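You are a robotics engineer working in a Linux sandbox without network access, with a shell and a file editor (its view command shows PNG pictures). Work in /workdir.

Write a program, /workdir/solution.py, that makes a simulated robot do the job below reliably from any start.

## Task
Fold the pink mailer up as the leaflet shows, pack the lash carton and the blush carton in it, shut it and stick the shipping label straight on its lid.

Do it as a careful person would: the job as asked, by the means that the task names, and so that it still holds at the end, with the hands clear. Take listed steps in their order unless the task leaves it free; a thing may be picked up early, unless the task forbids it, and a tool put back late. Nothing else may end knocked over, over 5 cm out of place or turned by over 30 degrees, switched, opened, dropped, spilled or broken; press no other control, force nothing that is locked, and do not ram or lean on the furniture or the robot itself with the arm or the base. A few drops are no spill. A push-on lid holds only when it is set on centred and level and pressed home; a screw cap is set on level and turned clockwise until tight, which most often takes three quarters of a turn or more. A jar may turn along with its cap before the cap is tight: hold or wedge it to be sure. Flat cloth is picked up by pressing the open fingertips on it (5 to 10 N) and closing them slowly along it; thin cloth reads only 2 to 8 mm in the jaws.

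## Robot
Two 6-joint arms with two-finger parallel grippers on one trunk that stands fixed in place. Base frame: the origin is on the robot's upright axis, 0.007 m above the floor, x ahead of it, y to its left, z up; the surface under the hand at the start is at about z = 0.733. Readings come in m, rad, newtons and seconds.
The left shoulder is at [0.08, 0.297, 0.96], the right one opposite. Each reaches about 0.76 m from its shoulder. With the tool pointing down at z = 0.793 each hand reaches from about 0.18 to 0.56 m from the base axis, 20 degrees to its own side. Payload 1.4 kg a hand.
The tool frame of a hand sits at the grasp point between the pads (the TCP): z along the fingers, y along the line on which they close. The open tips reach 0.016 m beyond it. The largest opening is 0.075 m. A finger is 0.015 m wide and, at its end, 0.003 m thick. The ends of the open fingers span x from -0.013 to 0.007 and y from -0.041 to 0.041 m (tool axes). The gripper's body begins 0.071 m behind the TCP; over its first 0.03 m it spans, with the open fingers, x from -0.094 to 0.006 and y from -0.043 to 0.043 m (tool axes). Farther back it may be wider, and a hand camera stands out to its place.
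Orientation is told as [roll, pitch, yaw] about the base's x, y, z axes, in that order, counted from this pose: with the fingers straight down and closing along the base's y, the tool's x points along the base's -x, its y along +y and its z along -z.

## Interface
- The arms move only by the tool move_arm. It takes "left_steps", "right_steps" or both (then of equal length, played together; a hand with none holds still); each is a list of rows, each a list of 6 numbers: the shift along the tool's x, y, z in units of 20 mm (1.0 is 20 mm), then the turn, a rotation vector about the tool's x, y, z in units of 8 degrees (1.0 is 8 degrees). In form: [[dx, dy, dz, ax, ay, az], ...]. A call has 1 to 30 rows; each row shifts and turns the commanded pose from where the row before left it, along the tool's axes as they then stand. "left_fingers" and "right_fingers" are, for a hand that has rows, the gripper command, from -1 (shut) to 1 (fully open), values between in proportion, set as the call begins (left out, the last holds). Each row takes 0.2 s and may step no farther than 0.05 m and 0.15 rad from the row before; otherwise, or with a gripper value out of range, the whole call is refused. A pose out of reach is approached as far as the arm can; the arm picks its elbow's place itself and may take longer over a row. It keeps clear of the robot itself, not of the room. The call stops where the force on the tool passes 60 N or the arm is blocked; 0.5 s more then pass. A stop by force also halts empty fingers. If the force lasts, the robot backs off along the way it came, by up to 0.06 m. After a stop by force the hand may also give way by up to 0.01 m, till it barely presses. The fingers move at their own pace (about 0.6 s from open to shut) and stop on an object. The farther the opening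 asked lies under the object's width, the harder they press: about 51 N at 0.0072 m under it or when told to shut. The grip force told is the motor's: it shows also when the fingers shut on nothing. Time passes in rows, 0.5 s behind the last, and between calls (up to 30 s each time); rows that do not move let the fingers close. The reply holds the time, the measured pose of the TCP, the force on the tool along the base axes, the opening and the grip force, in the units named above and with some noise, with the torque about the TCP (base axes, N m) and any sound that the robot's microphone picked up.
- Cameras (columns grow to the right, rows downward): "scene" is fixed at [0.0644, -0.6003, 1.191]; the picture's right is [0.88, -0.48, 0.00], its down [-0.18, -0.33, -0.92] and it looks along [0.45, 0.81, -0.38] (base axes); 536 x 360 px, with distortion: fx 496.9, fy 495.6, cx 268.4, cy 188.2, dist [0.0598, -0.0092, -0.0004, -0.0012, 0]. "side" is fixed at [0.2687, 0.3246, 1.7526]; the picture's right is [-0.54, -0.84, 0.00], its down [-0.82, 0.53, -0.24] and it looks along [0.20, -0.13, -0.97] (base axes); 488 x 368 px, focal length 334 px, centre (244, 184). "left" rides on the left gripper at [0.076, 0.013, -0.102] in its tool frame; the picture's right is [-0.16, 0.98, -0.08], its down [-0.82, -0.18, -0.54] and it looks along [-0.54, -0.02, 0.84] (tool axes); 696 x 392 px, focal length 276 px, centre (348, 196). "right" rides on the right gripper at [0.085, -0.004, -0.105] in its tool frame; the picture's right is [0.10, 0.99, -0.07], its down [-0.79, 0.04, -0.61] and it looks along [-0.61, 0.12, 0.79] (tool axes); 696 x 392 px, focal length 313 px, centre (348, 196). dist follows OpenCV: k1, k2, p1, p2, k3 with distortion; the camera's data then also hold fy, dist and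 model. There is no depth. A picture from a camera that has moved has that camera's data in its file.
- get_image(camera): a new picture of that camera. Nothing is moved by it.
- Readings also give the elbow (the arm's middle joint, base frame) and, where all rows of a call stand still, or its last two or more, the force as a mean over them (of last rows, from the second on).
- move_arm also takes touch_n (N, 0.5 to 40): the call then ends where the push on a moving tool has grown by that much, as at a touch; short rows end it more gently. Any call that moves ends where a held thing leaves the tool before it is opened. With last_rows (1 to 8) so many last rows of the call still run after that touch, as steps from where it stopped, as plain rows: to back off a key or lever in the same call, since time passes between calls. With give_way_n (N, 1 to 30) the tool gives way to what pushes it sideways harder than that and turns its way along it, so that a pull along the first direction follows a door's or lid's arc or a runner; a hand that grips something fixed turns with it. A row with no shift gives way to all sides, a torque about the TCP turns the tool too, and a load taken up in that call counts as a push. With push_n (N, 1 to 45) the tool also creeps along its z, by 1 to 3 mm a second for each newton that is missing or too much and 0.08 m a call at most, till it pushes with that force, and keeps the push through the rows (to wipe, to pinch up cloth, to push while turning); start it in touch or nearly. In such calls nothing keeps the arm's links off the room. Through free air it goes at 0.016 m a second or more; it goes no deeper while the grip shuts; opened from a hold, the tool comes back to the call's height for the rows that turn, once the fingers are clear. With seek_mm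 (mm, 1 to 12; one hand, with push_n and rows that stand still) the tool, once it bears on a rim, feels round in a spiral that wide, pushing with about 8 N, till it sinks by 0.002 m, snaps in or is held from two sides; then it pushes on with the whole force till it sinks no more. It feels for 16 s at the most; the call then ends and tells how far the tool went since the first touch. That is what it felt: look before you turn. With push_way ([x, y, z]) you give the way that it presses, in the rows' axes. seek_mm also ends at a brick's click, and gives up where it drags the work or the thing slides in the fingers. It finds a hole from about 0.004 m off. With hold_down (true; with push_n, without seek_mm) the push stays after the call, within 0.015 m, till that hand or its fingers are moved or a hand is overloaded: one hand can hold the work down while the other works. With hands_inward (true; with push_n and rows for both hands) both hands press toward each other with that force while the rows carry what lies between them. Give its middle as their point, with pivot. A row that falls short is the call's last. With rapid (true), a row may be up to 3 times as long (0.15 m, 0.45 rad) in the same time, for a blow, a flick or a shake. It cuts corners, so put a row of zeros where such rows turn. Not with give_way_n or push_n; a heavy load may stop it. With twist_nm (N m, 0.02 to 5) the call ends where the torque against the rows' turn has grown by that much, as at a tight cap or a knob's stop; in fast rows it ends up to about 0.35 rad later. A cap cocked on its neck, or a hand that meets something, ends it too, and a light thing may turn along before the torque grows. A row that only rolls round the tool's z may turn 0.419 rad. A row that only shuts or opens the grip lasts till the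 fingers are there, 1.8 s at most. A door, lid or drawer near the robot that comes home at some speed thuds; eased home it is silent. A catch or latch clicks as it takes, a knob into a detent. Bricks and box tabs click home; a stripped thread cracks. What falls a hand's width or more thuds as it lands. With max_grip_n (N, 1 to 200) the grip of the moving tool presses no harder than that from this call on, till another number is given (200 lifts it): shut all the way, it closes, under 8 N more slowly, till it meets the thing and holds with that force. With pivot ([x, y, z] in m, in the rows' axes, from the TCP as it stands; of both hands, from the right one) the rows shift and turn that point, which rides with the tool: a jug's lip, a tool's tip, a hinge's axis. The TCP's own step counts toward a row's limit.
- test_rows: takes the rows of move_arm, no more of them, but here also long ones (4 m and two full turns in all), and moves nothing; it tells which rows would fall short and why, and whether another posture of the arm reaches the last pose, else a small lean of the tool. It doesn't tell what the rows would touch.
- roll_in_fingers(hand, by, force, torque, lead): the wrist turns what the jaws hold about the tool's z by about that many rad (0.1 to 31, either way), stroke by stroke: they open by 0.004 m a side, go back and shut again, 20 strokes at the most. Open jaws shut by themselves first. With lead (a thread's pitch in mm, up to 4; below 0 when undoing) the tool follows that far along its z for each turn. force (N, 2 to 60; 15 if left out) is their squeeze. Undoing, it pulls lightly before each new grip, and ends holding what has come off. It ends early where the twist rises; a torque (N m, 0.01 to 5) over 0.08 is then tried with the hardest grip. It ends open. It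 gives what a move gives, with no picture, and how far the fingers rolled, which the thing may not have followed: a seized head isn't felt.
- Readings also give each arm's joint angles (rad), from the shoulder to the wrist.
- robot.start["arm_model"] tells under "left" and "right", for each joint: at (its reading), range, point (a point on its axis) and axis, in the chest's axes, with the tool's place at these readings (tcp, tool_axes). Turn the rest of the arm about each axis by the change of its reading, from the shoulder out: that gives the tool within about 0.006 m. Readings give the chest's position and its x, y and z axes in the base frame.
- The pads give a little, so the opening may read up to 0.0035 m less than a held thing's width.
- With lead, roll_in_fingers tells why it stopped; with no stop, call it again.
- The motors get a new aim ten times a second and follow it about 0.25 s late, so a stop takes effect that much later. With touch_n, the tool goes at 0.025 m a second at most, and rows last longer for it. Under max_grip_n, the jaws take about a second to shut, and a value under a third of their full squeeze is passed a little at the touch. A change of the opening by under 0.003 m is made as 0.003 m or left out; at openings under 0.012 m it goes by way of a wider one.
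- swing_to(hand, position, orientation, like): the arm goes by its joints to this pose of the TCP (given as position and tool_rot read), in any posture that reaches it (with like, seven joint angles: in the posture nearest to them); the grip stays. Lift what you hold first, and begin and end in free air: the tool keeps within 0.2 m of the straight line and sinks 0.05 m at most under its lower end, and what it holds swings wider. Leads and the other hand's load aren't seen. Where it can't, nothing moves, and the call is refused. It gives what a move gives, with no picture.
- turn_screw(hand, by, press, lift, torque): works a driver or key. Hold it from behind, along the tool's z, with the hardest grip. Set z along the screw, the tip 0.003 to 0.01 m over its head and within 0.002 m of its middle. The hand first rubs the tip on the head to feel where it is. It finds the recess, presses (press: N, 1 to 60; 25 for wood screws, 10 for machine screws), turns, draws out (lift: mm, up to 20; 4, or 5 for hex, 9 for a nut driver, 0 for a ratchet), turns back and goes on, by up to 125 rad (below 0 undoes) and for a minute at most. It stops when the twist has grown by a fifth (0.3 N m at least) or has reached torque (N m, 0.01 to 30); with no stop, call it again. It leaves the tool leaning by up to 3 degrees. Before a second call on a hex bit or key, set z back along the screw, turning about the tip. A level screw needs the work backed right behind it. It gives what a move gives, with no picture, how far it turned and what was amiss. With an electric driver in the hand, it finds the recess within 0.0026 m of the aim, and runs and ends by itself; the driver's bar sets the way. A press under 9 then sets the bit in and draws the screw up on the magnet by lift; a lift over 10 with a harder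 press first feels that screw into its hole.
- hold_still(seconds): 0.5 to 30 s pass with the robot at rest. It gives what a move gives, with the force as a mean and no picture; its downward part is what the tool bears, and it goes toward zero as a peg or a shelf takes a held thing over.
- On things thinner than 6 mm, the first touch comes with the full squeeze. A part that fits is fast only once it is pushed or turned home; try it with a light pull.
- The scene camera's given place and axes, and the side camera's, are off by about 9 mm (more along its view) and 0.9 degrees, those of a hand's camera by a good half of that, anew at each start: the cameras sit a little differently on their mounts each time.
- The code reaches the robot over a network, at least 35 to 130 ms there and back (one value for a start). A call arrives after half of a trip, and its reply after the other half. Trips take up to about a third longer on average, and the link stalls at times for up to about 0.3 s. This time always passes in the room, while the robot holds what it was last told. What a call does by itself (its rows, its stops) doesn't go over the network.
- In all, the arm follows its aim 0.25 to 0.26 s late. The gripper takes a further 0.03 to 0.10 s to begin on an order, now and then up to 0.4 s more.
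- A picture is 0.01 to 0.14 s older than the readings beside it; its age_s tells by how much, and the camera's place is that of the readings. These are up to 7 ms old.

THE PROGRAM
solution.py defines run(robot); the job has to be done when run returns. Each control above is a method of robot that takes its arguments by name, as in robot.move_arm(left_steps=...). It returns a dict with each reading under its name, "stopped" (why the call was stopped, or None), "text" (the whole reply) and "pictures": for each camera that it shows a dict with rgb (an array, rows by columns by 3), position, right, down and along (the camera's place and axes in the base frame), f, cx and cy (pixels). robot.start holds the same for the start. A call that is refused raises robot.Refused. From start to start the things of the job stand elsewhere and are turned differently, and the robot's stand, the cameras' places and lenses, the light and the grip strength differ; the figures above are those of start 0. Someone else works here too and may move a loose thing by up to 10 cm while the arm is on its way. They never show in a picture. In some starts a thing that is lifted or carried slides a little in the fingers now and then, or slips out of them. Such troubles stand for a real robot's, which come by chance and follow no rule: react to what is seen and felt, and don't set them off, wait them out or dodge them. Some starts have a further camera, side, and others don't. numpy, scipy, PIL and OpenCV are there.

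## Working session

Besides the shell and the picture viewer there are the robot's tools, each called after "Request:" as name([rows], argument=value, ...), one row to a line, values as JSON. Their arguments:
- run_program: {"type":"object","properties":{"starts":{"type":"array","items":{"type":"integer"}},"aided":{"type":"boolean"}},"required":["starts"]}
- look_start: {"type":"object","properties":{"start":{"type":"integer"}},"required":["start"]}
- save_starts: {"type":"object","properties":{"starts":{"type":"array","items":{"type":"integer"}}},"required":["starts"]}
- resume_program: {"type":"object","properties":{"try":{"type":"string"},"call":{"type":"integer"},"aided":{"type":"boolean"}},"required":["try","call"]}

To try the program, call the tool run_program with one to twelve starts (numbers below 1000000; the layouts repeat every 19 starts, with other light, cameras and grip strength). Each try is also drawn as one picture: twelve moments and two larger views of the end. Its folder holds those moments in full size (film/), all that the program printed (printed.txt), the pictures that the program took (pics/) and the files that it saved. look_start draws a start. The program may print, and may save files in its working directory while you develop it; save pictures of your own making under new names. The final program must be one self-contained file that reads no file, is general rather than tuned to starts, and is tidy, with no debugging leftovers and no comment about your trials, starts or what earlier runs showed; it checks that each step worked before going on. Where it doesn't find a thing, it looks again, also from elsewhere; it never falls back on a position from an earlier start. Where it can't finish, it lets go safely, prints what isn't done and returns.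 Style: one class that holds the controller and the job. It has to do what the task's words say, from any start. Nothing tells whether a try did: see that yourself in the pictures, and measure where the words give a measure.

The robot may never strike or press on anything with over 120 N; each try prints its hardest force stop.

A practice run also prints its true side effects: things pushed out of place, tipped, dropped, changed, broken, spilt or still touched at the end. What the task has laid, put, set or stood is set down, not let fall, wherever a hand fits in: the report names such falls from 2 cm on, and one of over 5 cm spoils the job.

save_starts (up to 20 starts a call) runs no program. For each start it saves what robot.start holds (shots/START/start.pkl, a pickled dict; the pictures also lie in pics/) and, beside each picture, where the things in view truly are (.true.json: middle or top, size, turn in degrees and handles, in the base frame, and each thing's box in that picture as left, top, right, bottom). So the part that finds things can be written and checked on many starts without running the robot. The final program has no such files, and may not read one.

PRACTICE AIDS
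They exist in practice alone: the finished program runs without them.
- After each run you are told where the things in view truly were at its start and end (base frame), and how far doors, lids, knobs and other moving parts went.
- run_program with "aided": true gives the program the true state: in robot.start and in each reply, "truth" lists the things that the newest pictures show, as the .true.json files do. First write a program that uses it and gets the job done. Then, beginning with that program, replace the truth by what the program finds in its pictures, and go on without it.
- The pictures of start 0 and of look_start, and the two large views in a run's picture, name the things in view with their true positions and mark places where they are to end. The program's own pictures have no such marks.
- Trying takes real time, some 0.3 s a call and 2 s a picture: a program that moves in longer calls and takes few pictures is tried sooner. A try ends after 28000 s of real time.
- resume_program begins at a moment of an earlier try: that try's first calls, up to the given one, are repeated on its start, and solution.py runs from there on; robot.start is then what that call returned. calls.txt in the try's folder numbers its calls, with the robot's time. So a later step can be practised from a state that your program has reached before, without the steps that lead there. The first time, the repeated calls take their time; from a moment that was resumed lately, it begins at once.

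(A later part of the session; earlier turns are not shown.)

```bash
cd /workdir && cat src/c_calib.py src/e_fold.py
```

```text
    # ---------------------------------------------------------------- finding the blank, calibrating on it

    def top_view(self, view, image, height, scale=5):
        """An image laid out on a level plane: rows run along base x from 0, columns along y from -800."""
        x, y = np.mgrid[0:1000:scale, -800:800:scale]
        pixels, depth = project(view, np.stack([x, y, np.full(x.shape, height)], -1))
        return sample(image, pixels), in_view(view, pixels, depth)

    def spot_blank(self, view):
        """The pose at which the flat blank's shape best fits a view, and the contrast of that fit."""
        pink, seen = self.top_view(view, log_pink(view["rgb"]), self.table)
        seen &= self.top_view(view, view["rgb"].max(2), self.table)[0] > 90
        if not seen.any():
            return np.eye(4), 0.0
        pink = (np.clip(pink - np.percentile(pink[seen], 30), 0, 0.4) - 0.17) * seen
        best = (-np.inf, None, None)
        for yaw in np.arange(0, 360, 4) * DEG:
            inside = np.zeros((141, 141), np.uint8)
            corners = OUTLINE @ turn(2, yaw)[:2, :2].T / 5 + 70
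            cv2.fillPoly(inside, [np.int32(corners[:, ::-1] * 16)], 1, shift=4)
            shape = 1.5 * inside - 0.5 * cv2.dilate(inside, np.ones((9, 9), np.uint8))
            score = cv2.filter2D(np.float32(pink), -1, np.float32(shape), borderType=cv2.BORDER_CONSTANT)
            if score.max() > best[0]:
                best = (score.max(), np.unravel_index(score.argmax(), score.shape), yaw)
        score, (row, col), yaw = best
        return level_pose(5 * row, 5 * col - 800, self.table, yaw), score / inside.sum()

    def trace_blank(self, view, blank, reaches=(30, 18, 10, 6, 4, 3)):
        """Follows the flat blank's outline in a view.

        Gives the camera's pose in the blank's frame, with a matrix that weighs small changes of it, or None.
        """
        points, ways = along_edges(np.c_[OUTLINE, np.full(len(OUTLINE), CARD)], 4)
        start, shift = invert(blank) @ view["eye"], np.zeros(6)
        scale = np.array([1, 1, 1, 0.004, 0.004, 0.004])
        pink, lit = log_pink(view["rgb"]), view["rgb"].max(2) > 80
        for reach in reaches:
            eye = start @ nudge(shift * scale)
            pixels, depth = project(view, points, eye)
            normals = unit(project(view, points + ways, eye)[0] - pixels)[:, ::-1] * [-1, 1]
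            offset, height = strongest_step(pink, lit, pixels, normals, reach)
            found = in_view(view, pixels, depth) & (height > 0.12)
            if found.sum() < 90:
                return None
            targets, across = (pixels + offset[:, None] * normals)[found], normals[found]

            def misfit(x):
                moved = project(view, points[found], start @ nudge(x * scale))[0]
                return np.r_[((moved - targets) * across).sum(1) / max(0.5, reach / 6), x / 30]

            fit = least_squares(misfit, shift, loss="cauchy", max_nfev=15)
            shift = fit.x
            if reach == 6:
                bench = np.median(sample(view["rgb"], (targets + 5 * across)[None])[0], 0)
                pink = cv2.GaussianBlur(np.float32(view["rgb"] @ ([1, -2, 1] / bench)), (0, 0), 0.7)
        if (np.abs(fit.fun) < 1.5).sum() < max(90, 0.65 * found.sum()):
            return None
        spread = np.linalg.inv(fit.jac.T @ fit.jac) * 9 + np.eye(6) * 0.5
        return start @ nudge(shift * scale), np.linalg.cholesky(np.linalg.inv(spread)).T / scale

    def finger_ends(self, hand, views):
        """The open fingers' ends: their places in the tool's frame and their pixels in the hand's camera."""
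        light = np.max([view["rgb"].mean(2) for view in views], 0).astype(np.float32)
        ends, pixels = [], []
        for side in (-1, 1):
            end = np.array([6.3, side * (self.opening(hand) / 2 + 1.4), 15.5])
            guess, root = project(views[0], [end, end - [6, 0, 20]], self.mount[hand])[0]
            ahead = unit(guess - root)
            u, v = np.mgrid[-45:30:0.25, -35:35:0.25]
            patch = guess + u[..., None] * ahead + v[..., None] * ahead[::-1] * [-1, 1]
            values = sample(light, patch)
            labels, count = ndimage.label(values < (np.percentile(values, 1) + np.median(values)) / 2)
            if count:
                finger = labels == 1 + np.argmax(np.bincount(labels.ravel())[1:])
                far = u[finger].max()
                ends.append(end)
                pixels.append(guess + far * ahead + v[finger & (u > far - 2)].mean() * ahead[::-1] * [-1, 1])
        return np.array(ends), np.array(pixels)

    def solve_arms(self, sights, fingers):
        """Fits both arms' errors, the hand cameras' mounts and the blank's pose to the traced views."""
        prior = np.r_[np.array([0.6, 0.8, 0.8, 2, 1, 3, 0.2, 0.5, 0.5]) * DEG, 2, 2, 2, 4, 4, 4, [0.5 * DEG] * 3]
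        usual = np.r_[np.zeros(6), np.array([0.1, 0.7, 0.7]) * DEG, np.zeros(9)]
        start = self.box

        def unpack(x):
            arms = {hand: usual + prior * part for hand, part in zip(SIDE, x[4:].reshape(2, -1))}
            return start @ level_pose(*x[:3], x[3] / 200), arms

        def misfit(x):
            blank, arms = unpack(x)
            out = [x[4:]]
            for hand, values in arms.items():
                mount = self.mount[hand] @ nudge(values[12:])
                for view, (eye, weights) in sights[hand]:
                    gap = invert(blank @ eye) @ true_tool(hand, view["joints"], values[:12]) @ mount
                    out.append(weights @ np.r_[gap[:3, 3], to_rotvec(gap[:3, :3])])
                ends, pixels = fingers[hand]
                out.append((project(view, ends, mount)[0] - pixels).ravel() / 0.5)
            return np.concatenate(out)

        fit = least_squares(misfit, np.zeros(40), max_nfev=6)
        fit = least_squares(misfit, fit.x, loss="soft_l1", f_scale=2, max_nfev=8)
        self.box, arms = unpack(fit.x)
        self.table = self.box[2, 3]
        for hand, values in arms.items():
            self.errors[hand], self.mount[hand] = values[:12], self.mount[hand] @ nudge(values[12:])
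            joints = arm_joints(hand, self.aim[hand])[0] - self.trim[hand]
            self.goal[hand] = (true_tool(hand, joints, self.errors[hand]) @ pose(TIP), np.zeros(3))
        return fit

    def hover(self, hand, x, y, height, roll=0, pitch=0, yaw=0, middle=0.0):
        """A path point over the table, given for the left hand and mirrored about y = middle for the right."""
        side = SIDE[hand]
        return spot(BASE, (x, middle + side * y, self.table + height), hand_rot(side * roll, pitch, side * yaw))

    def calibrate(self):
        """Looks at the flat blank from several poses of each hand and calibrates arms and cameras on it."""
        blank, contrast = self.spot_blank(self.look("scene"))
        middle = np.clip(blank[1, 3], -100, 130) if contrast > 0.1 else 0.0
        views, sights = {hand: [] for hand in SIDE}, {hand: [] for hand in SIDE}
        for sideways in (middle, middle - 80 * np.sign(middle + 0.1)):
            for place in SURVEY:
                self.move(fingers={hand: 75 for hand in SIDE}, speed=220,
                          **{hand: [self.hover(hand, *place, middle=sideways)] for hand in SIDE})
                for hand in SIDE:
                    view = self.look(hand)
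                    views[hand].append(view)
                    blank, contrast = self.spot_blank(view)
                    traced = self.trace_blank(view, blank) if contrast > 0.07 else None
                    if traced:
                        sights[hand].append((view, traced))
            guesses = np.array([view["eye"] @ invert(eye) for hand in SIDE for view, (eye, _) in sights[hand]])
            if len(guesses):
                ends = guesses[:, :3] @ [0, 250, 0, 1]
                typical = guesses[np.linalg.norm(ends[:, None] - ends, axis=2).sum(1).argmin()]
                self.box = level_pose(*typical[:3, 3], yaw_of(typical))
                for hand in SIDE:
                    sights[hand] = [(view, traced) for view, traced in sights[hand] if np.linalg.norm(
                        (self.box @ traced[0] - view["eye"])[:3, 3]) < 60]
            if min(map(len, sights.values())) >= 5:
                break
        else:
            raise RuntimeError("the flat mailer was not found")
        self.fit = self.solve_arms(sights, {hand: self.finger_ends(hand, views[hand]) for hand in SIDE})
        self.sights = [len(s) for s in sights.values()]

    # ---------------------------------------------------------------- path points on the mailer

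    def near(self, hand, place, along, camera=(0, -1, 0), push=(0, 0, 0), pad=(0, 0, 0), on=BASE):
        """A path point in the mailer's frame, given for the left hand and mirrored for the right.

        pad leads from place to the middle of the jaws; on is a panel's frame that carries it all along.
        """
        flip = np.array([SIDE[hand], 1, 1])
        rot = aimed(flip * along, flip * camera)
        shift = rot[:, 1] * np.sign(rot[:, 1] @ (flip * pad)) * np.linalg.norm(pad)
        return spot(self.box @ on, flip * place + shift, rot, flip * push)

    def round_side(self, hand, crease, y, radius, angle, lean, inward=0, lift=0, pad=0, on=BASE):
        """A path point on an arc about a side crease (x, z), pushing toward the crease and along the arc."""
        c, s = np.cos(angle * DEG), np.sin(angle * DEG)
        return self.near(hand, (crease[0] - radius * c, y, crease[1] + radius * s), slant(lean, 0), pad=(pad, 0, 0),
                         push=(inward * c + lift * s, 0, lift * c - inward * s), on=on)

    def hold_floor(self, hand, x, y, along, camera, force=26):
        point = lambda z, push=0: self.near(hand, (x, y, z), along, camera, (0, 0, -push))
        self.move(fingers={hand: 0}, **{hand: [point(100), point(8), point(4), point(4, force)]})

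    def stand_by(self, hand):
        return self.near(hand, (-230, -70, 160), slant(15, 20), slant(90, -110))

    def let_go(self, hand, back=(0, 0, 100), width=None):
        """Takes the load off a hand, opens it to width and draws it back (in the mailer's axes, mirrored)."""
        tip = self.goal[hand][0]
        away = pose(self.box[:3, :3] @ (np.array([SIDE[hand], 1, 1]) * back)) @ tip
        self.move(fingers=None if width is None else {hand: width}, **{hand: [(tip, np.zeros(3)), (away, np.zeros(3))]})

    def grip(self, hand, force=200):
        """Shuts the jaws where they are; gives the width of what they hold."""
        self.move(fingers={hand: 0}, squeeze=force, **{hand: [self.goal[hand]] * (2 if force > 50 else 4)})
        return self.opening(hand)

    # ---------------------------------------------------------------- folding the tray

    def prise(self, hand, crease, y, length, lean, squeeze=200):
        """Bends a flat side panel up by its cut edge, gets a finger under it and pinches it."""
        arc = lambda *values, **more: self.round_side(hand, (crease, 0.5), y, *values, **more)
        self.move(fingers={hand: 30}, **{hand: [arc(length + 10, 0, 18, pad=15, on=pose((0, 0, z))) for z in (60, 10)]})
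        path = [arc(length + 10, 0, 18, 0, -3, 15), arc(length + 3, 0, 18, 2, -3, 15), arc(length, 0, 18, 5, -3, 15),
                arc(length, 0, 18, 8, -2, 15), arc(length, 2, 18, 7, 0, 15)]
        path += [arc(length, angle, 18, 7, 3, 15) for angle in (12, 24, 36, 50)]
        self.move(speed=100, **{hand: path})
        status(self, "V", hand)
        self.move(speed=120, **{hand: [arc(length, 45, 18, 0, 0, 15), arc(length + 18, 25, 25, 0, 0, 15),
                                       arc(length + 14, 3, lean, 0, 0, 15)]})
        status(self, "free", hand)
        self.move(speed=100, **{hand: [arc(length - 10, 3, lean, 1, -1, 15), arc(length - 10, 25, lean, 2, 1, 15),
                                       arc(length - 17, 90 - lean, lean, 0, 1)]})
        status(self, "under", hand)
        return self.grip(hand, squeeze) > 1

    def start_back(self):
        """Starts the back wall's crease by pulling the wall up by its left ear."""
        if not self.prise("left", -95, 90, 52, 48):
            raise RuntimeError("no ear")
        status(self, "ear", "left")
        for angle, pull in ((15, 3), (32, 3), (50, 3), (25, 0)):
            self.move(left=[self.round_side("left", (-95, 1), 90, 35, 42, 48, -pull, pull, on=folded({"back": angle})["back"])])
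            status(self, angle, "left")
            if angle == 50: snap(self, "f")
        self.let_go("left", (-40, -10, 25), 30)

    def by_wall(self, hand, wall, angle, place, push=(0, 0, 0), pad=0, along=None, on=BASE):
        """A path point at which the jaws lie on both faces of the front or back wall's row of panels."""
        frame = folded({wall: angle})[wall]
        inward = -frame[:3, 1] * PANELS[wall][1][1]
        along = 0.62 * inward + [0.79, 0, 0] if along is None else along
        camera = np.cross(frame[:3, 2], along)
        return self.near(hand, carry(frame, (*place, CARD / 2)), along, camera * np.sign(camera @ inward), push,
                         pad * frame[:3, 2], on)

    def fold_over(self, hand, wall, place, angles, inward, down):
        way = -PANELS[wall][1][1]
        for a in angles:
            self.move(**{hand: [self.by_wall(hand, wall, a, place, (0, way * inward * np.sin(a * DEG), -down))]})
            status(self, a, hand)
        snap(self, "f")
        self.note(self.robot.hold_still(seconds=5))
        self.move(**{hand: [self.by_wall(hand, wall, a, place, (0, 0, -down * (a - 70) / 70)) for a in (130, 115, 100, 85)]})
        status(self, "back", hand)

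    def crease_back(self):
        """Raises the back wall and the lid by the left wing and folds them right over."""
        def point(angle, place=(-108, 178), lift=0, pad=28):
            push = lift * np.array([0, -np.sin(angle * DEG), np.cos(angle * DEG)])
            return self.by_wall("left", "back", angle, place, push, pad, slant(52, 38 * np.cos(angle * DEG)))
        self.move(fingers={"left": 56}, left=[point(25, (-175, 130)), point(6, (-165, 140)), point(6)])
        status(self, "under", "left"); snap(self, "bl")
        for a in (30, 50, 70):
            self.move(left=[point(a - 10, lift=2), point(a, lift=2.5)])
            status(self, a, "left")
        self.move(left=[point(90, lift=2, pad=0)]); snap(self, "f")
        self.grip("left"); status(self, "grip", "left")
        self.move(left=[self.by_wall("left", "back", 90, (-108, 178), (0, -2, -6))])
        self.let_go("right", (-100, -30, 100))
        self.move(right=[self.stand_by("right")])
        self.fold_over("left", "back", (-108, 178), (100, 115, 130, 144), 1.5, 6)

    def crease_front(self):
        """The left hand tips the blank back; the right takes the front wall and folds it right over."""
        tipped = lambda angle: folded({"back": -angle})["back"]
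        self.move(left=[self.by_wall("left", "back", a, (-108, 178), (0, 0, -2)) for a in (70, 58, 45)])
        status(self, "tipped", "left")
        grasp = (-112, -97)
        self.move(fingers={"right": 60}, right=[self.by_wall("right", "front", 5, place, on=tipped(32)) for place in ((-165, -140), grasp)])
        status(self, "at", "right"); snap(self, "f")
        self.grip("right"); status(self, "grip", "right")
        self.let_go("left", (-70, 0, 30), 50)
        self.move(left=[self.stand_by("left")])
        for a, t in ((25, 22), (45, 10), (60, 0)):
            self.move(right=[self.by_wall("right", "front", a, grasp, (0, 0, -4), on=tipped(t))]); status(self, a, "right")
        self.fold_over("right", "front", grasp, (80, 100, 115, 130, 146), 0, 6)
        self.let_go("right", (-60, 0, 50), 40)
```

```bash
cd /workdir && cat rep.py dev/devlib.py dev/e10.py dev/chain.py build.sh last.sh des.py
```

```text
"""my own rough physics model of arms + blank.  python3 rep.py [state-to-load] [key=value ...]"""
import sys,pickle,numpy as np,mujoco,cv2,importlib.util,traceback,json,glob,time,os
from scipy.spatial import ConvexHull
sp=importlib.util.spec_from_file_location('S',os.environ.get('SOL','/workdir/solution.py')); S=importlib.util.module_from_spec(sp); sp.loader.exec_module(S)
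D=S.DEG; v=lambda a:' '.join('%.6g'%x for x in np.ravel(a))
def prism(c,z0,z1): c=np.array(c,float); return np.r_[np.c_[c,np.full(len(c),z0)],np.c_[c,np.full(len(c),z1)]]
def box(x0,x1,y0,y1,z0,z1): return prism([(x0,y0),(x1,y0),(x1,y1),(x0,y1)],z0,z1)
def rod(a,b,r,r2=None):
    a,b=np.array(a,float),np.array(b,float); R=S.aimed(b-a,(.3,.5,.8)); t=np.arange(8)*np.pi/4; c=np.c_[np.cos(t),np.sin(t)]@R[:,:2].T
    return np.r_[a+r*c,b+(r2 or r)*c]
SEC=[(16,-6,2),(-1,-14,5),(-21,-34,10.5),(-38,-58,18),(-56,-60,26)]
def finger(s): return [np.array([(x,s*y,z) for z,xb,t in SEC[i:i+2] for x in(xb,6.5) for y in(0,t)]) for i in range(4)]+[box(-95,-58,0,s*12,-56,-42)]
ARM={6:[('slider',box(-94,6,-43,43,-80,-57)),('wrist',rod((-44,0,-80),(-44,0,-195),31)),('cam',box(76,108,-16,16,-131,-99)),('stalk',rod((-14,0,-108),(78,0,-113),6))],
     3:[('j5',rod((25,0,-74),(95,0,-74),33)),('j4',rod((0,-35,0),(0,35,0),31))],2:[('fore',rod((0,0,40),(225,0,60),42,33))],1:[('upper',rod((0,0,0),(0,0,264),35))]}
def parts(name):
    c=S.PANELS[name][3]
    if name=='floor':
        P=[box(-89,89,-56.5,56.5,0,2.7)]
        for s in(-1,1): P+=[box(s*94,s*98.2,-56.5,56.5,0,2.7)]
        return P
    P=[prism(c,0,2.7)]
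    if 'inner' in name: s=np.sign(c[0][0]); P+=[box(s*229,s*231.5,y*19,y*39,0,2.7) for y in(-1,1)]
    return P
def layout(n):
    T={}
    for f in glob.glob(f'/workdir/shots/{n}/pics/*.true.json'):
        d=json.load(open(f))
        for t in (d if isinstance(d,list) else d['things']): T[t['name']]=t
    l=T['shipping label']; y=(l['yaw']+90)*D
    T['label feeder']=dict(centre=np.array(l['centre'])+[.04*np.cos(y),.04*np.sin(y),-.0375],size=[.12,.118,.075],yaw=l['yaw'])
    return T
def draw(polys,eye,at,size=(520,400),f=700):
    """polys: (vertices, colour, simplices)"""
    R=S.aimed(np.array(at,float)-eye,np.cross(np.array(at,float)-eye,(1e-3,0,1))); W,H=size; im=np.full((H,W,3),225,np.uint8); Z=np.zeros((H,W),np.float32); I=np.zeros((H,W),np.int16)
    for k,(V,col) in enumerate(polys):
        L=(V-eye)@R; hull=ConvexHull(L)
        if L[:,2].min()<20: continue
        P=L[:,:2]/L[:,2:]*f+[W/2,H/2]
        for tri,e in zip(hull.simplices,hull.equations):
            if e[3]<=1e-6: continue
            p=P[tri]; x0,y0=np.maximum(p.min(0).astype(int)-1,0); x1,y1=np.minimum(p.max(0).astype(int)+2,[W,H])
            if x1<=x0 or y1<=y0: continue
            m=np.zeros((y1-y0,x1-x0),np.uint8); cv2.fillConvexPoly(m,np.int32((p-[x0,y0])*16),1,shift=4)
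            yy,xx=np.ogrid[y0:y1,x0:x1]; z=np.minimum(-(e[0]*(xx-W/2)/f+e[1]*(yy-H/2)/f+e[2])/e[3],1/L[tri,2].min()); m=(m>0)&(z>Z[y0:y1,x0:x1])
            Z[y0:y1,x0:x1][m]=z[m]; I[y0:y1,x0:x1][m]=k+1; im[y0:y1,x0:x1][m]=np.array(col)*(.65+.35*(e[:3]@[-.4,-.6,-.69]))
    e=(I!=np.roll(I,1,0))|(I!=np.roll(I,1,1)); im[e]=im[e]*.55
    return im
def colour(n): return (200,130,90) if n.startswith('L.') else (90,170,110) if n.startswith('R.') else (120,120,120) if 'feeder' in n else (40,140,250) if 'carton' in n else (120,200,250) if 'ear' in n or 'wing' in n else (190,160,250)
VIEWS=dict(f=(0,-650,420),l=(-700,-60,260),r=(700,-60,260),b=(60,750,300),t=(0,-30,850),bl=(-450,450,450),fl=(-420,-480,400),F=(0,-750,60),L=(-750,0,60),R=(750,0,60),B=(0,750,60))
def views(polys,B,which,zoom=1,at=(0,20,60)): return np.hstack([draw(polys,S.carry(B,VIEWS[w]),S.carry(B,at),(440,360),750*zoom) for w in which.split()])
class Rep:
    class Refused(Exception): pass
    def __init__(s,n=9,mu=.9,mut=.45,muc=.45,crease=1.,seed=0,err=0.,x=None,y=None,yaw=None,**k):
        T=s.T=layout(int(n)); m=T['pink mailer']; s.z=z=m['foot_top_z'][0]; meshes=[]; s.verts=[]; s.rng=np.random.default_rng(int(seed))
        if x is not None: m['centre']=[x/1e3,y/1e3,0]; m['yaw']=yaw
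        def g(name,V,cls,extra=''):
            meshes.append(f'<mesh name="m{len(meshes)}" vertex="{v(np.array(V)/1e3)}"/>'); s.verts.append((f'{name}#{len(meshes)}',np.array(V,float)))
            if name[1]=='.': extra='contype="2" conaffinity="5"' if name[0]=='L' else 'contype="4" conaffinity="3"'
            return f'<geom name="{name}#{len(meshes)}" type="mesh" mesh="m{len(meshes)-1}" class="{cls}" {extra}/>'
        def panel(name,origin):
            par,way,cr,c=S.PANELS[name]; h=np.array([way[0]*cr,way[1]*cr,1.35]) if par else np.zeros(3)
            head=f'<body name="{name}" pos="{v((h-origin)/1e3)}"><joint name="{name}" axis="{way[1]} {-way[0]} 0" range="-0.6 2.443" damping="0.004" armature="2e-5" frictionloss="0.004" solreflimit="0.004 1"/>' if par else f'<body name="floor" pos="{v(m["centre"][:2])} {z}" euler="0 0 {m["yaw"]*D}"><freejoint/>'
            return head+''.join(g(name,P-h,'card') for P in parts(name))+''.join(panel(k,h) for k in S.PANELS if S.PANELS[k][0]==name)+'</body>'
        W=panel('floor',0); act=''; eq=''
        for h,sg in S.SIDE.items():
            H=h[0].upper()+'.'; p=np.array([60,300*sg,960.])
            for i in range(6):
                W+=f'<body pos="{v(p/1e3)}" gravcomp="1"><inertial pos="{v(S.LINKS[i]/2e3)}" mass="{[.2,1.4,1,.45,.4,.7][i]}" diaginertia=".001 .001 .001"/><joint name="{h}{i}" axis="{v(np.eye(3)[S.AXES[i]])}" armature="{[.03,.002][i>2]}" damping="{[6,6,5,1.5,.7,.5][i]}" frictionloss="{[.35,.35,.35,.08,.04,.04][i]}"/>'+''.join(g(H+a,V,'arm') for a,V in ARM.get(i,[])); p=S.LINKS[i]
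                act+=f'<position joint="{h}{i}" kp="{S.STIFFNESS[i]/1e3}"/>'
            W+=f'<body name="{h}" pos="{v(p/1e3)}" xyaxes="-1 0 0 0 1 0">'+''.join(g(H+a,V,'arm') for a,V in ARM[6])
            for q in(-1,1):
                W+=f'<body name="{h}f{q}" gravcomp="1"><inertial pos="0 0 -.03" mass=".07" diaginertia="3e-5 3e-5 3e-5"/><joint name="{h}f{q}" type="slide" axis="0 {q} 0" range="0 .0375" damping="300" armature="1" solreflimit="0.004 1"/>'+''.join(g(H+['tip','fing','fin','fin','fin'][i],V,'pad') for i,V in enumerate(finger(q)))+'</body>'
                act+=f'<position joint="{h}f{q}" kp="14000" forcerange="-51 51"/>'
            eq+=f'<equality><joint joint1="{h}f1" joint2="{h}f-1" solref="0.004 1"/></equality><contact><exclude body1="{h}f1" body2="{h}f-1"/></contact>'
            W+='</body>'*7
        for nm in('lash carton','blush carton','label feeder'):
            t=T[nm]; a=np.array(t['size'])*500
            W+=f'<body name="{nm}" pos="{v(t["centre"])}" euler="0 0 {t["yaw"]*D}">'+('<freejoint/>' if 'carton' in nm else '')+g(nm,box(-a[0],a[0],-a[1],a[1],-a[2],a[2]),'card','density="400"')+'</body>'
        X=f'''<mujoco><compiler angle="radian"/><option timestep="0.002" integrator="implicitfast" cone="elliptic" impratio="10" iterations="30" tolerance="1e-6"/><default><geom solref="0.004 1" solimp="0.98 0.998 0.0005"/>
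        <default class="card"><geom density="170" friction="{muc}"/></default><default class="arm"><geom mass="0" friction=".6" priority="2"/></default><default class="pad"><geom mass="0" friction="{mu}" priority="2"/></default></default>
        <asset>{"".join(meshes)}</asset><worldbody><geom name="table#" type="plane" size="2 2 1" pos="0 0 {z}" friction="{mut}" priority="1"/>{W}</worldbody><actuator>{act}</actuator>{eq}</mujoco>'''
        s.m=m=mujoco.MjModel.from_xml_string(X); s.d=d=mujoco.MjData(m); s.names=[k for k in S.PANELS if k!='floor']
        s.j=np.array([m.joint(k).id for k in s.names]); s.q=m.jnt_qposadr[s.j]; s.peak=np.full(len(s.j),13*D); s.relax=np.zeros(len(s.j)); s.rest=np.zeros(len(s.j))
        s.My=crease*np.array([{'front':190,'back':190,'lid':174,'tuck':164,'ear':58,'outer':114,'top':107,'inner':107,'wing':100}[k.split()[-1]] for k in s.names])*.00172
        s.aim={h:S.pose((300,200*sg,z*1e3+200),S.DOWN) for h,sg in S.SIDE.items()}; s.grip={h:75. for h in S.SIDE}; s.cmd={}
        s.qa={h:m.joint(h+'0').qposadr[0] for h in S.SIDE}; s.touch={}; s.film=[]
        for i,h in enumerate(S.SIDE):
            s.cmd[h]=S.arm_joints(h,s.aim[h])[0]; d.qpos[s.qa[h]:][:8]=d.ctrl[8*i:8*i+8]=np.r_[s.cmd[h],.0375,.0375]
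        s.gn=[m.geom(i).name.split('#')[0] for i in range(m.ngeom)]; s.play(.2); s.start=s.reply(); s.start['time']=0
        s.start['pictures']=pickle.load(open(f'/workdir/shots/{int(n)}/start.pkl','rb'))['pictures']
    KEYS=('peak','relax','rest','aim','grip','cmd')
    def state(s): return pickle.dumps((s.d.qpos,s.d.ctrl,s.d.time,s.m.actuator_forcerange,[getattr(s,k) for k in s.KEYS]))
    def load(s,b):
        s.d.qpos[:],s.d.ctrl[:],s.d.time,s.m.actuator_forcerange[:],r=pickle.loads(b); s.__dict__.update(zip(s.KEYS,r)); s.play(.02)
    def play(s,t,to=None):
        m,d=s.m,s.d; n=int(round(t/.02)); a=dict(s.cmd); f=np.zeros(6)
        for k in range(n):
            for i,h in enumerate(S.SIDE):
                if to and h in to: s.cmd[h]=a[h]+(to[h]-a[h])*(k+1)/n
                d.ctrl[8*i:8*i+6]+=(s.cmd[h]-d.ctrl[8*i:8*i+6])*.2; d.ctrl[8*i+6:8*i+8]+=np.clip((s.grip[h] if s.grip[h]>.01 else -5)/2e3-d.ctrl[8*i+6],-.00125,.00125)
            q=d.qpos[s.q]; s.peak=np.maximum(s.peak,q); s.relax+=(q>s.peak-.1)*(q>1)*(1-s.relax)*.02/4
            s.rest=(s.peak-13*D)*(.54+.1*s.relax); m.qpos_spring[s.q]=s.rest; m.jnt_stiffness[s.j]=s.My*(1-.25*(1-np.exp(-(s.peak-13*D)/.5)))/(s.peak-(s.peak-13*D)*.54)
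            mujoco.mj_step(m,d,10)
            if k%5==4:
                for i in range(d.ncon):
                    a1,b1=sorted(s.gn[x] for x in d.contact.geom[i])
                    if a1[1]=='.': mujoco.mj_contactForce(m,d,i,f); key=a1+'>'+b1; s.touch[key]=max(s.touch.get(key,0),f[0])
    def frame(s,name): b=s.d.body(name); return S.pose(b.xpos*1e3,b.xmat.reshape(3,3))
    def reply(s,text=''):
        d=s.d; r=dict(stopped=None,text=text,time=round(d.time,1),pictures={})
        for i,h in enumerate(S.SIDE):
            q=d.qpos[s.qa[h]:][:8]; F=S.arm_frames(h,q[:6]); r[h+'_position']=F[6][:3,3]/1e3; r[h+'_tool_rot']=S.Rotation.from_matrix(F[6][:3,:3]@S.DOWN).as_euler('xyz')
            J=np.c_[S.joint_torques(F,F[6][:3,3],np.eye(3))/1e3,[f[:3,a] for f,a in zip(F,S.AXES)]]; w=-np.linalg.lstsq(J,d.actuator_force[8*i:8*i+6],rcond=1e-2)[0]
            r[h+'_wrist_force']=w[:3]; r[h+'_torque']=w[3:]; r[h+'_gripper_width']=max(0,q[6]+q[7]); r[h+'_finger_force']=-d.actuator_force[8*i+6]
        def thing(n,F,p=(0,0,0)): return dict(name=n,centre=S.carry(F,p)/1e3,yaw=S.yaw_of(F)/D,tilt=round(np.arccos(min(1,F[2,2]))/D),size=s.T[n]['size'])
        r['truth']=[thing('pink mailer',s.frame('floor'),(0,0,1.35))]+[thing(n,s.frame(n)) for n in('lash carton','blush carton','label feeder')]+[s.T['shipping label']]+[dict(name=S.TRUE_NAME[k],now=a/D) for k,a in zip(s.names,d.qpos[s.q])]
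        return r
    def move_arm(s,max_grip_n=None,**k):
        hs=[h for h in S.SIDE if h+'_steps' in k]
        for h in hs:
            if h+'_fingers' in k: s.grip[h]=(k[h+'_fingers']+1)*37.5
            if max_grip_n: i=8*(h=='right')+6; s.m.actuator_forcerange[i:i+2,0]=-min(51,max_grip_n); s.m.dof_damping[s.m.jnt_dofadr[s.m.actuator_trnid[i:i+2,0]]]=min(300,20*max_grip_n)
        for rows in zip(*[k[h+'_steps'] for h in hs]):
            for h,row in zip(hs,rows): s.aim[h]=s.aim[h]@S.nudge(np.array(row)*([20]*3+[8*D]*3))
            to={h:S.arm_joints(h,s.aim[h])[0] for h in hs}
            for h in hs:
                if S.body_gap(S.arm_frames(h,to[h]))<0: s.touch[h+' GUARD']=99
            s.play(.2,to)
        s.play(.5); return s.reply()
    def hold_still(s,seconds): s.play(seconds); return s.reply()
    def get_image(s,camera): return dict(text='',pictures={camera:s.start['pictures'][camera]})
    def snap(s,which='bl',zoom=1,at=(0,20,60),tag=''):
        P=[(S.carry(s.frame(int(s.m.geom(n).bodyid[0])),V),colour(n)) for n,V in s.verts if 'upper' not in n]; F=s.frame('floor')
        for w in which.split():
            im=views(P,S.level_pose(*F[:3,3],S.yaw_of(F)),w,zoom,at); cv2.putText(im,f'{s.d.time:.0f}s {w} {tag}',(4,16),0,.5,(0,0,0)); s.film.append(im)
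def sheet(F,name,cols=3):
    F=F+[F[0]*0]*(-len(F)%cols if len(F)>cols else 0); cv2.imwrite(name,np.vstack([np.hstack(F[i:i+cols]) for i in range(0,len(F),cols)]))
def trial(tag=None,**o):
    rep=Rep(**o); R=S.Rec(rep); j=S.MailerJob(R); R.job=j; R.rep=rep; R.opt=o
    if tag: b,d=pickle.load(open(f'/workdir/st/{tag}.pkl','rb')); rep.load(b); j.__dict__.update(d); R.upd(rep.reply())
    else: j.box=S.true_box(R.T); j.table=j.box[2,3]; j.gauge=np.eye(4); tag='cal'
    if o.get('err'):
        for h in S.SIDE: j.errors[h][9:12]=rep.rng.normal(0,o['err'],3)
    try: S.experiment(j,tag)
    except Exception: print(traceback.format_exc()[-500:])
    return rep,j
if __name__=='__main__':
    o={a.split('=')[0]:float(a.split('=')[1]) for a in sys.argv[1:] if '=' in a}; t=time.time()
    rep,j=trial(*[a for a in sys.argv[1:] if '=' not in a],**o); print('took %.0f s'%(time.time()-t))
    if rep.film: sheet(rep.film,'/workdir/v/rep.png')

# ======================= development only =======================
import pickle, time, os, sys, traceback
np.set_printoptions(precision=1,suppress=True,linewidth=220)
_f=None; _p=print
def dprint(*a,**k):
    global _f
    if not os.path.basename(os.getcwd())[:3].isdigit(): return _p(*a,**k)
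    if _f is None: _f=open('out.txt','w')
    _p(*a,**k,file=_f,flush=True)
class Rec:
    def __init__(s,robot):
        s.rep=None; s.opt={}; s.r=robot; s.start=robot.start; s.Refused=robot.Refused; s.log=[('start',{},robot.start,None)]; s.job=None; s.n=0; s.T={}; s.upd(robot.start)
    def upd(s,r):
        s.fresh={t['name']:t for t in r.get('truth') or []}; s.T.update(s.fresh)
    def __getattr__(s,name):
        def f(**k):
            r=getattr(s.r,name)(**k); s.n+=1; s.upd(r); q=dict(r); q['n']=s.n
            if q.get('pictures') and not s.rep: q['pictures']={c:{**p,'rgb':cv2.imencode('.png',p['rgb'])[1]} for c,p in q['pictures'].items()}
            s.log.append((name,k,q,pickle.dumps({a:getattr(s.job,a,None) for a in('aim','goal','box','angles')}) if s.job else None))
            e=[l for l in r['text'].split('\n') if l and not l.startswith(('left_','right_','chest','time','taken')) and 'joints allow' not in l]
            if e and name!='test_rows': dprint('   !',s.n,r.get('time'),e)
            return r
        return f
    def save(s): pickle.dump(s.log,open('log.pkl','wb'))
TRUE_NAME={k:'pink mailer '+{'front':'front wall','back':'back wall','tuck':'tuck flap'}.get(k,k).replace('outer','outer wall').replace('inner','inner wall').replace('top','wall top').replace('wing','lid wing') for k in PANELS if k!='floor'}
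def true_angles(T): return {k:T[n]['now'] for k,n in TRUE_NAME.items() if n in T}
def snap(j,*a,**k):
    if j.robot.rep: j.robot.rep.snap(*a,**k)
def short(n): return ''.join(w[0] for w in n.split()[2:])
def true_box(T):
    m=T['pink mailer']; y=m['yaw']*DEG
    for n in('outer wall',):
        a,b=T.get('pink mailer right '+n),T.get('pink mailer left '+n)
        if a and b and 'pivot' in a: d=np.array(a['pivot'])-b['pivot']; y=np.arctan2(d[1],d[0])
    return level_pose(*(np.array(m['centre'])*1e3-[0,0,1.35]),y)
def status(j,tag='',*hands):
    R=j.robot; s=f'[{R.n} {j.reading["time"]}] {tag}'
    for h in hands: s+=f' {h[0]}{carry(invert(j.box),j.tip(h)[:3,3]).round()} F{(j.box[:3,:3].T@j.force(h)).round()} w{j.opening(h):.1f}'
    if 'pink mailer' in R.fresh and j.box is not None:
        d=invert(j.box)@getattr(j,'gauge',BASE)@true_box(R.fresh); s+=f' box{d[:3,3].round()} {yaw_of(d)/DEG:.0f}'+(f' tilt{R.fresh["pink mailer"]["tilt"]}' if R.fresh["pink mailer"]["tilt"] else '')
    s+=' '+' '.join(f"{short(n)}={t['now']:.0f}" for n,t in sorted(R.fresh.items()) if 'now' in t and abs(t['now'])>2.5)
    if R.rep: s+=' | '+' '.join(f'{k}:{f:.0f}'.replace(' ','_') for k,f in R.rep.touch.items() if f>.3); R.rep.touch={}
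    dprint(s.replace('.  ',' ').replace('. ',' ').replace('.]',']').replace('  ',' '))
def keep(j,tag):
    d={k:v for k,v in j.__dict__.items() if k not in('robot',)}; d['reading']={k:v for k,v in d['reading'].items() if k!='pictures'}
    if j.robot.rep: return j.robot.opt.get('nokeep') or pickle.dump((j.robot.rep.state(),d),open(f'/workdir/st/{tag}.pkl','wb'))
    pickle.dump((j.robot.n,tag,d),open(f'state_{j.robot.n}_{tag}.pkl','wb')); dprint('== state',j.robot.n,tag)
def make_job(robot):
    """fresh job, or the kept state that matches a resumed moment"""
    import glob
    R=Rec(robot)
    if robot.start.get('time',1)==0: j=MailerJob(R); R.job=j; return j,None
    st=robot.start
    for f in sorted(glob.glob('/workdir/runs/*/state_*.pkl'),reverse=True):
        n,tag,d=pickle.load(open(f,'rb')); r=d['reading']
        if abs(r['time']-st['time'])<.25 and all(np.abs(np.array(r[k])-st[k]).max()<.003 for k in('left_position','right_position')):
            j=MailerJob.__new__(MailerJob); j.__dict__.update(d); j.robot=R; j.reading=st; R.job=j; R.n=n; dprint('resumed',f); return j,tag
    raise Exception('no state '+st['text'])
def rpy(r,p,y): return Rotation.from_euler('xyz',[r,p,y],degrees=True).as_matrix()@DOWN
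def run(robot):
    j,tag=make_job(robot)
    try: experiment(j,tag)
    except Exception: dprint(traceback.format_exc()[-900:])
    finally: j.robot.save()
def replay(run):
    """job (from the run's or its parent's kept state) and its views"""
    import glob
    L=pickle.load(open(run+'/log.pkl','rb')); fs=sorted(glob.glob(run+'/state_*.pkl'),key=lambda f:int(f.split('state_')[1].split('_')[0]))
    first=open(run+'/out.txt').readline()
    if first.startswith('resumed'): fs=[first.split()[1]]
    j=MailerJob.__new__(MailerJob); j.__dict__.update(pickle.load(open(fs[0],'rb'))[2]); V=[]; T={}
    for name,k,r,st in L:
        if 'left_position' in r: j.reading=r
        if st: j.__dict__.update(pickle.loads(st))
        fresh={t['name']:t for t in r.get('truth') or []}; T={**T,**fresh}
        if name=='get_image':
            c=k['camera']; v=dict(r['pictures'][c],name=c,n=r['n'],T=T,fresh=fresh,reading=j.reading,box=j.box,angles=getattr(j,'angles',None)); v['rgb']=cv2.imdecode(v['rgb'],1)
            if c in SIDE: v.update(joints=j.read_joints(c),eye=j.tool(c)@j.mount[c])
            else: v['eye']=j.fixed_eye[c]
            V.append(v)
    return j,V,L
def dirn(lean,az): return np.array([np.sin(lean*DEG)*np.cos(az*DEG),np.sin(lean*DEG)*np.sin(az*DEG),-np.cos(lean*DEG)])
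def relocate(j):
    j.look('scene'); status(j,'seen'); j.box=j.gauge@true_box(j.robot.T); j.box[2,3]=j.table
def steps(j):
    def back0():
        j.move(left=[j.stand_by('left')]); j.hold_floor('right',10,-12,slant(35,45),slant(90,-135)); status(j,'hold','right'); j.start_back()
    yield 'back0',back0
    yield 'back',j.crease_back
    yield 'front',j.crease_front
def experiment(j,tag):
    if tag is None:
        j.calibrate(); j.gauge=j.box@invert(true_box(j.robot.T)); keep(j,'cal'); tag='cal'
    todo=list(steps(j)); names=[t for t,_ in todo]
    for t,f in todo[names.index(tag)+1 if tag in names else 0:][:int(j.robot.opt.get('k',99))]:
        f(); relocate(j); keep(j,t)
#!/bin/bash
# build.sh exp.py : dev build ; build.sh : final
cd /workdir
if [ -n "$1" ]; then cat src/[a-y]_*.py dev/devlib.py $@ > solution.py; cat src/[a-y]_*.py dev/devlib.py > lib.py; else cat src/*.py > solution.py; fi
python3 -m py_compile solution.py
#!/bin/bash
cd /workdir; n=$(ls runs | tail -1 | cut -d_ -f1); for d in runs/${n}_*; do echo "## $d"; cat $d/out.txt; done; date
from lib import *
import itertools
def F(h,sp): q,m=arm_joints(h,sp[0]@pose(-TIP)); return arm_frames(h,q),m
def card_gap(balls,B,angles,skip=()):
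    g=999; fr=folded(angles)
    for n,(_,_,_,c) in PANELS.items():
        if n in skip: continue
        c=np.array(c); lo,hi=c.min(0),c.max(0)
        g=min(g,block_gap(balls,B@fr[n]@pose((*(lo+hi)/2,1.35)),(*(hi-lo)/2,1.35)))
    return g
def own(h,sp,z=740):
    f,m=F(h,sp); b=arm_balls(f)
    return b,m/DEG,body_gap(f),(b[6:,2]-b[6:,3]).min()-z
def dirn(lean,az): return np.array([np.sin(lean*DEG)*np.cos(az*DEG),np.sin(lean*DEG)*np.sin(az*DEG),-np.cos(lean*DEG)])
def BX(x,y,d): return level_pose(x,y,740,(d-90)*DEG)
def N(B,hand,*a,**k):
    j=MailerJob.__new__(MailerJob); j.box=B; return j.near(hand,*a,**k)
def search(hand,Bs,grid,others,cards,top=5,w=(1,2,1,2,1.5)):
    """grid rows: x,y,lean,heading,cam (left-hand convention)"""
    O=[np.concatenate([own(OTHER[hand],s)[0] for s in others(B)]) for B in Bs]; res=[]
    print('other',[np.min([own(OTHER[hand],s)[1:] for s in others(B)],0).round() for B in Bs])
    for g in itertools.product(*grid):
        m=[]
        for i,(B,L) in enumerate(zip(Bs,O)):
            b,r,bg,t=own(hand,N(B,hand,(g[0],g[1],4),slant(g[2],g[3]),slant(90,g[4])))
            if r<3: break
            m.append((ball_gap(b,L),r,bg,t,min(card_gap(b[2:],B,c,('floor',)) for c in cards)))
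        else: res.append(((np.min(m,0)*w).min(),g,np.min(m,0).round()))
    for r in sorted(res,key=lambda r:-r[0])[:top]: print(r[1],'arm,reach,body,table,card',r[2])
```

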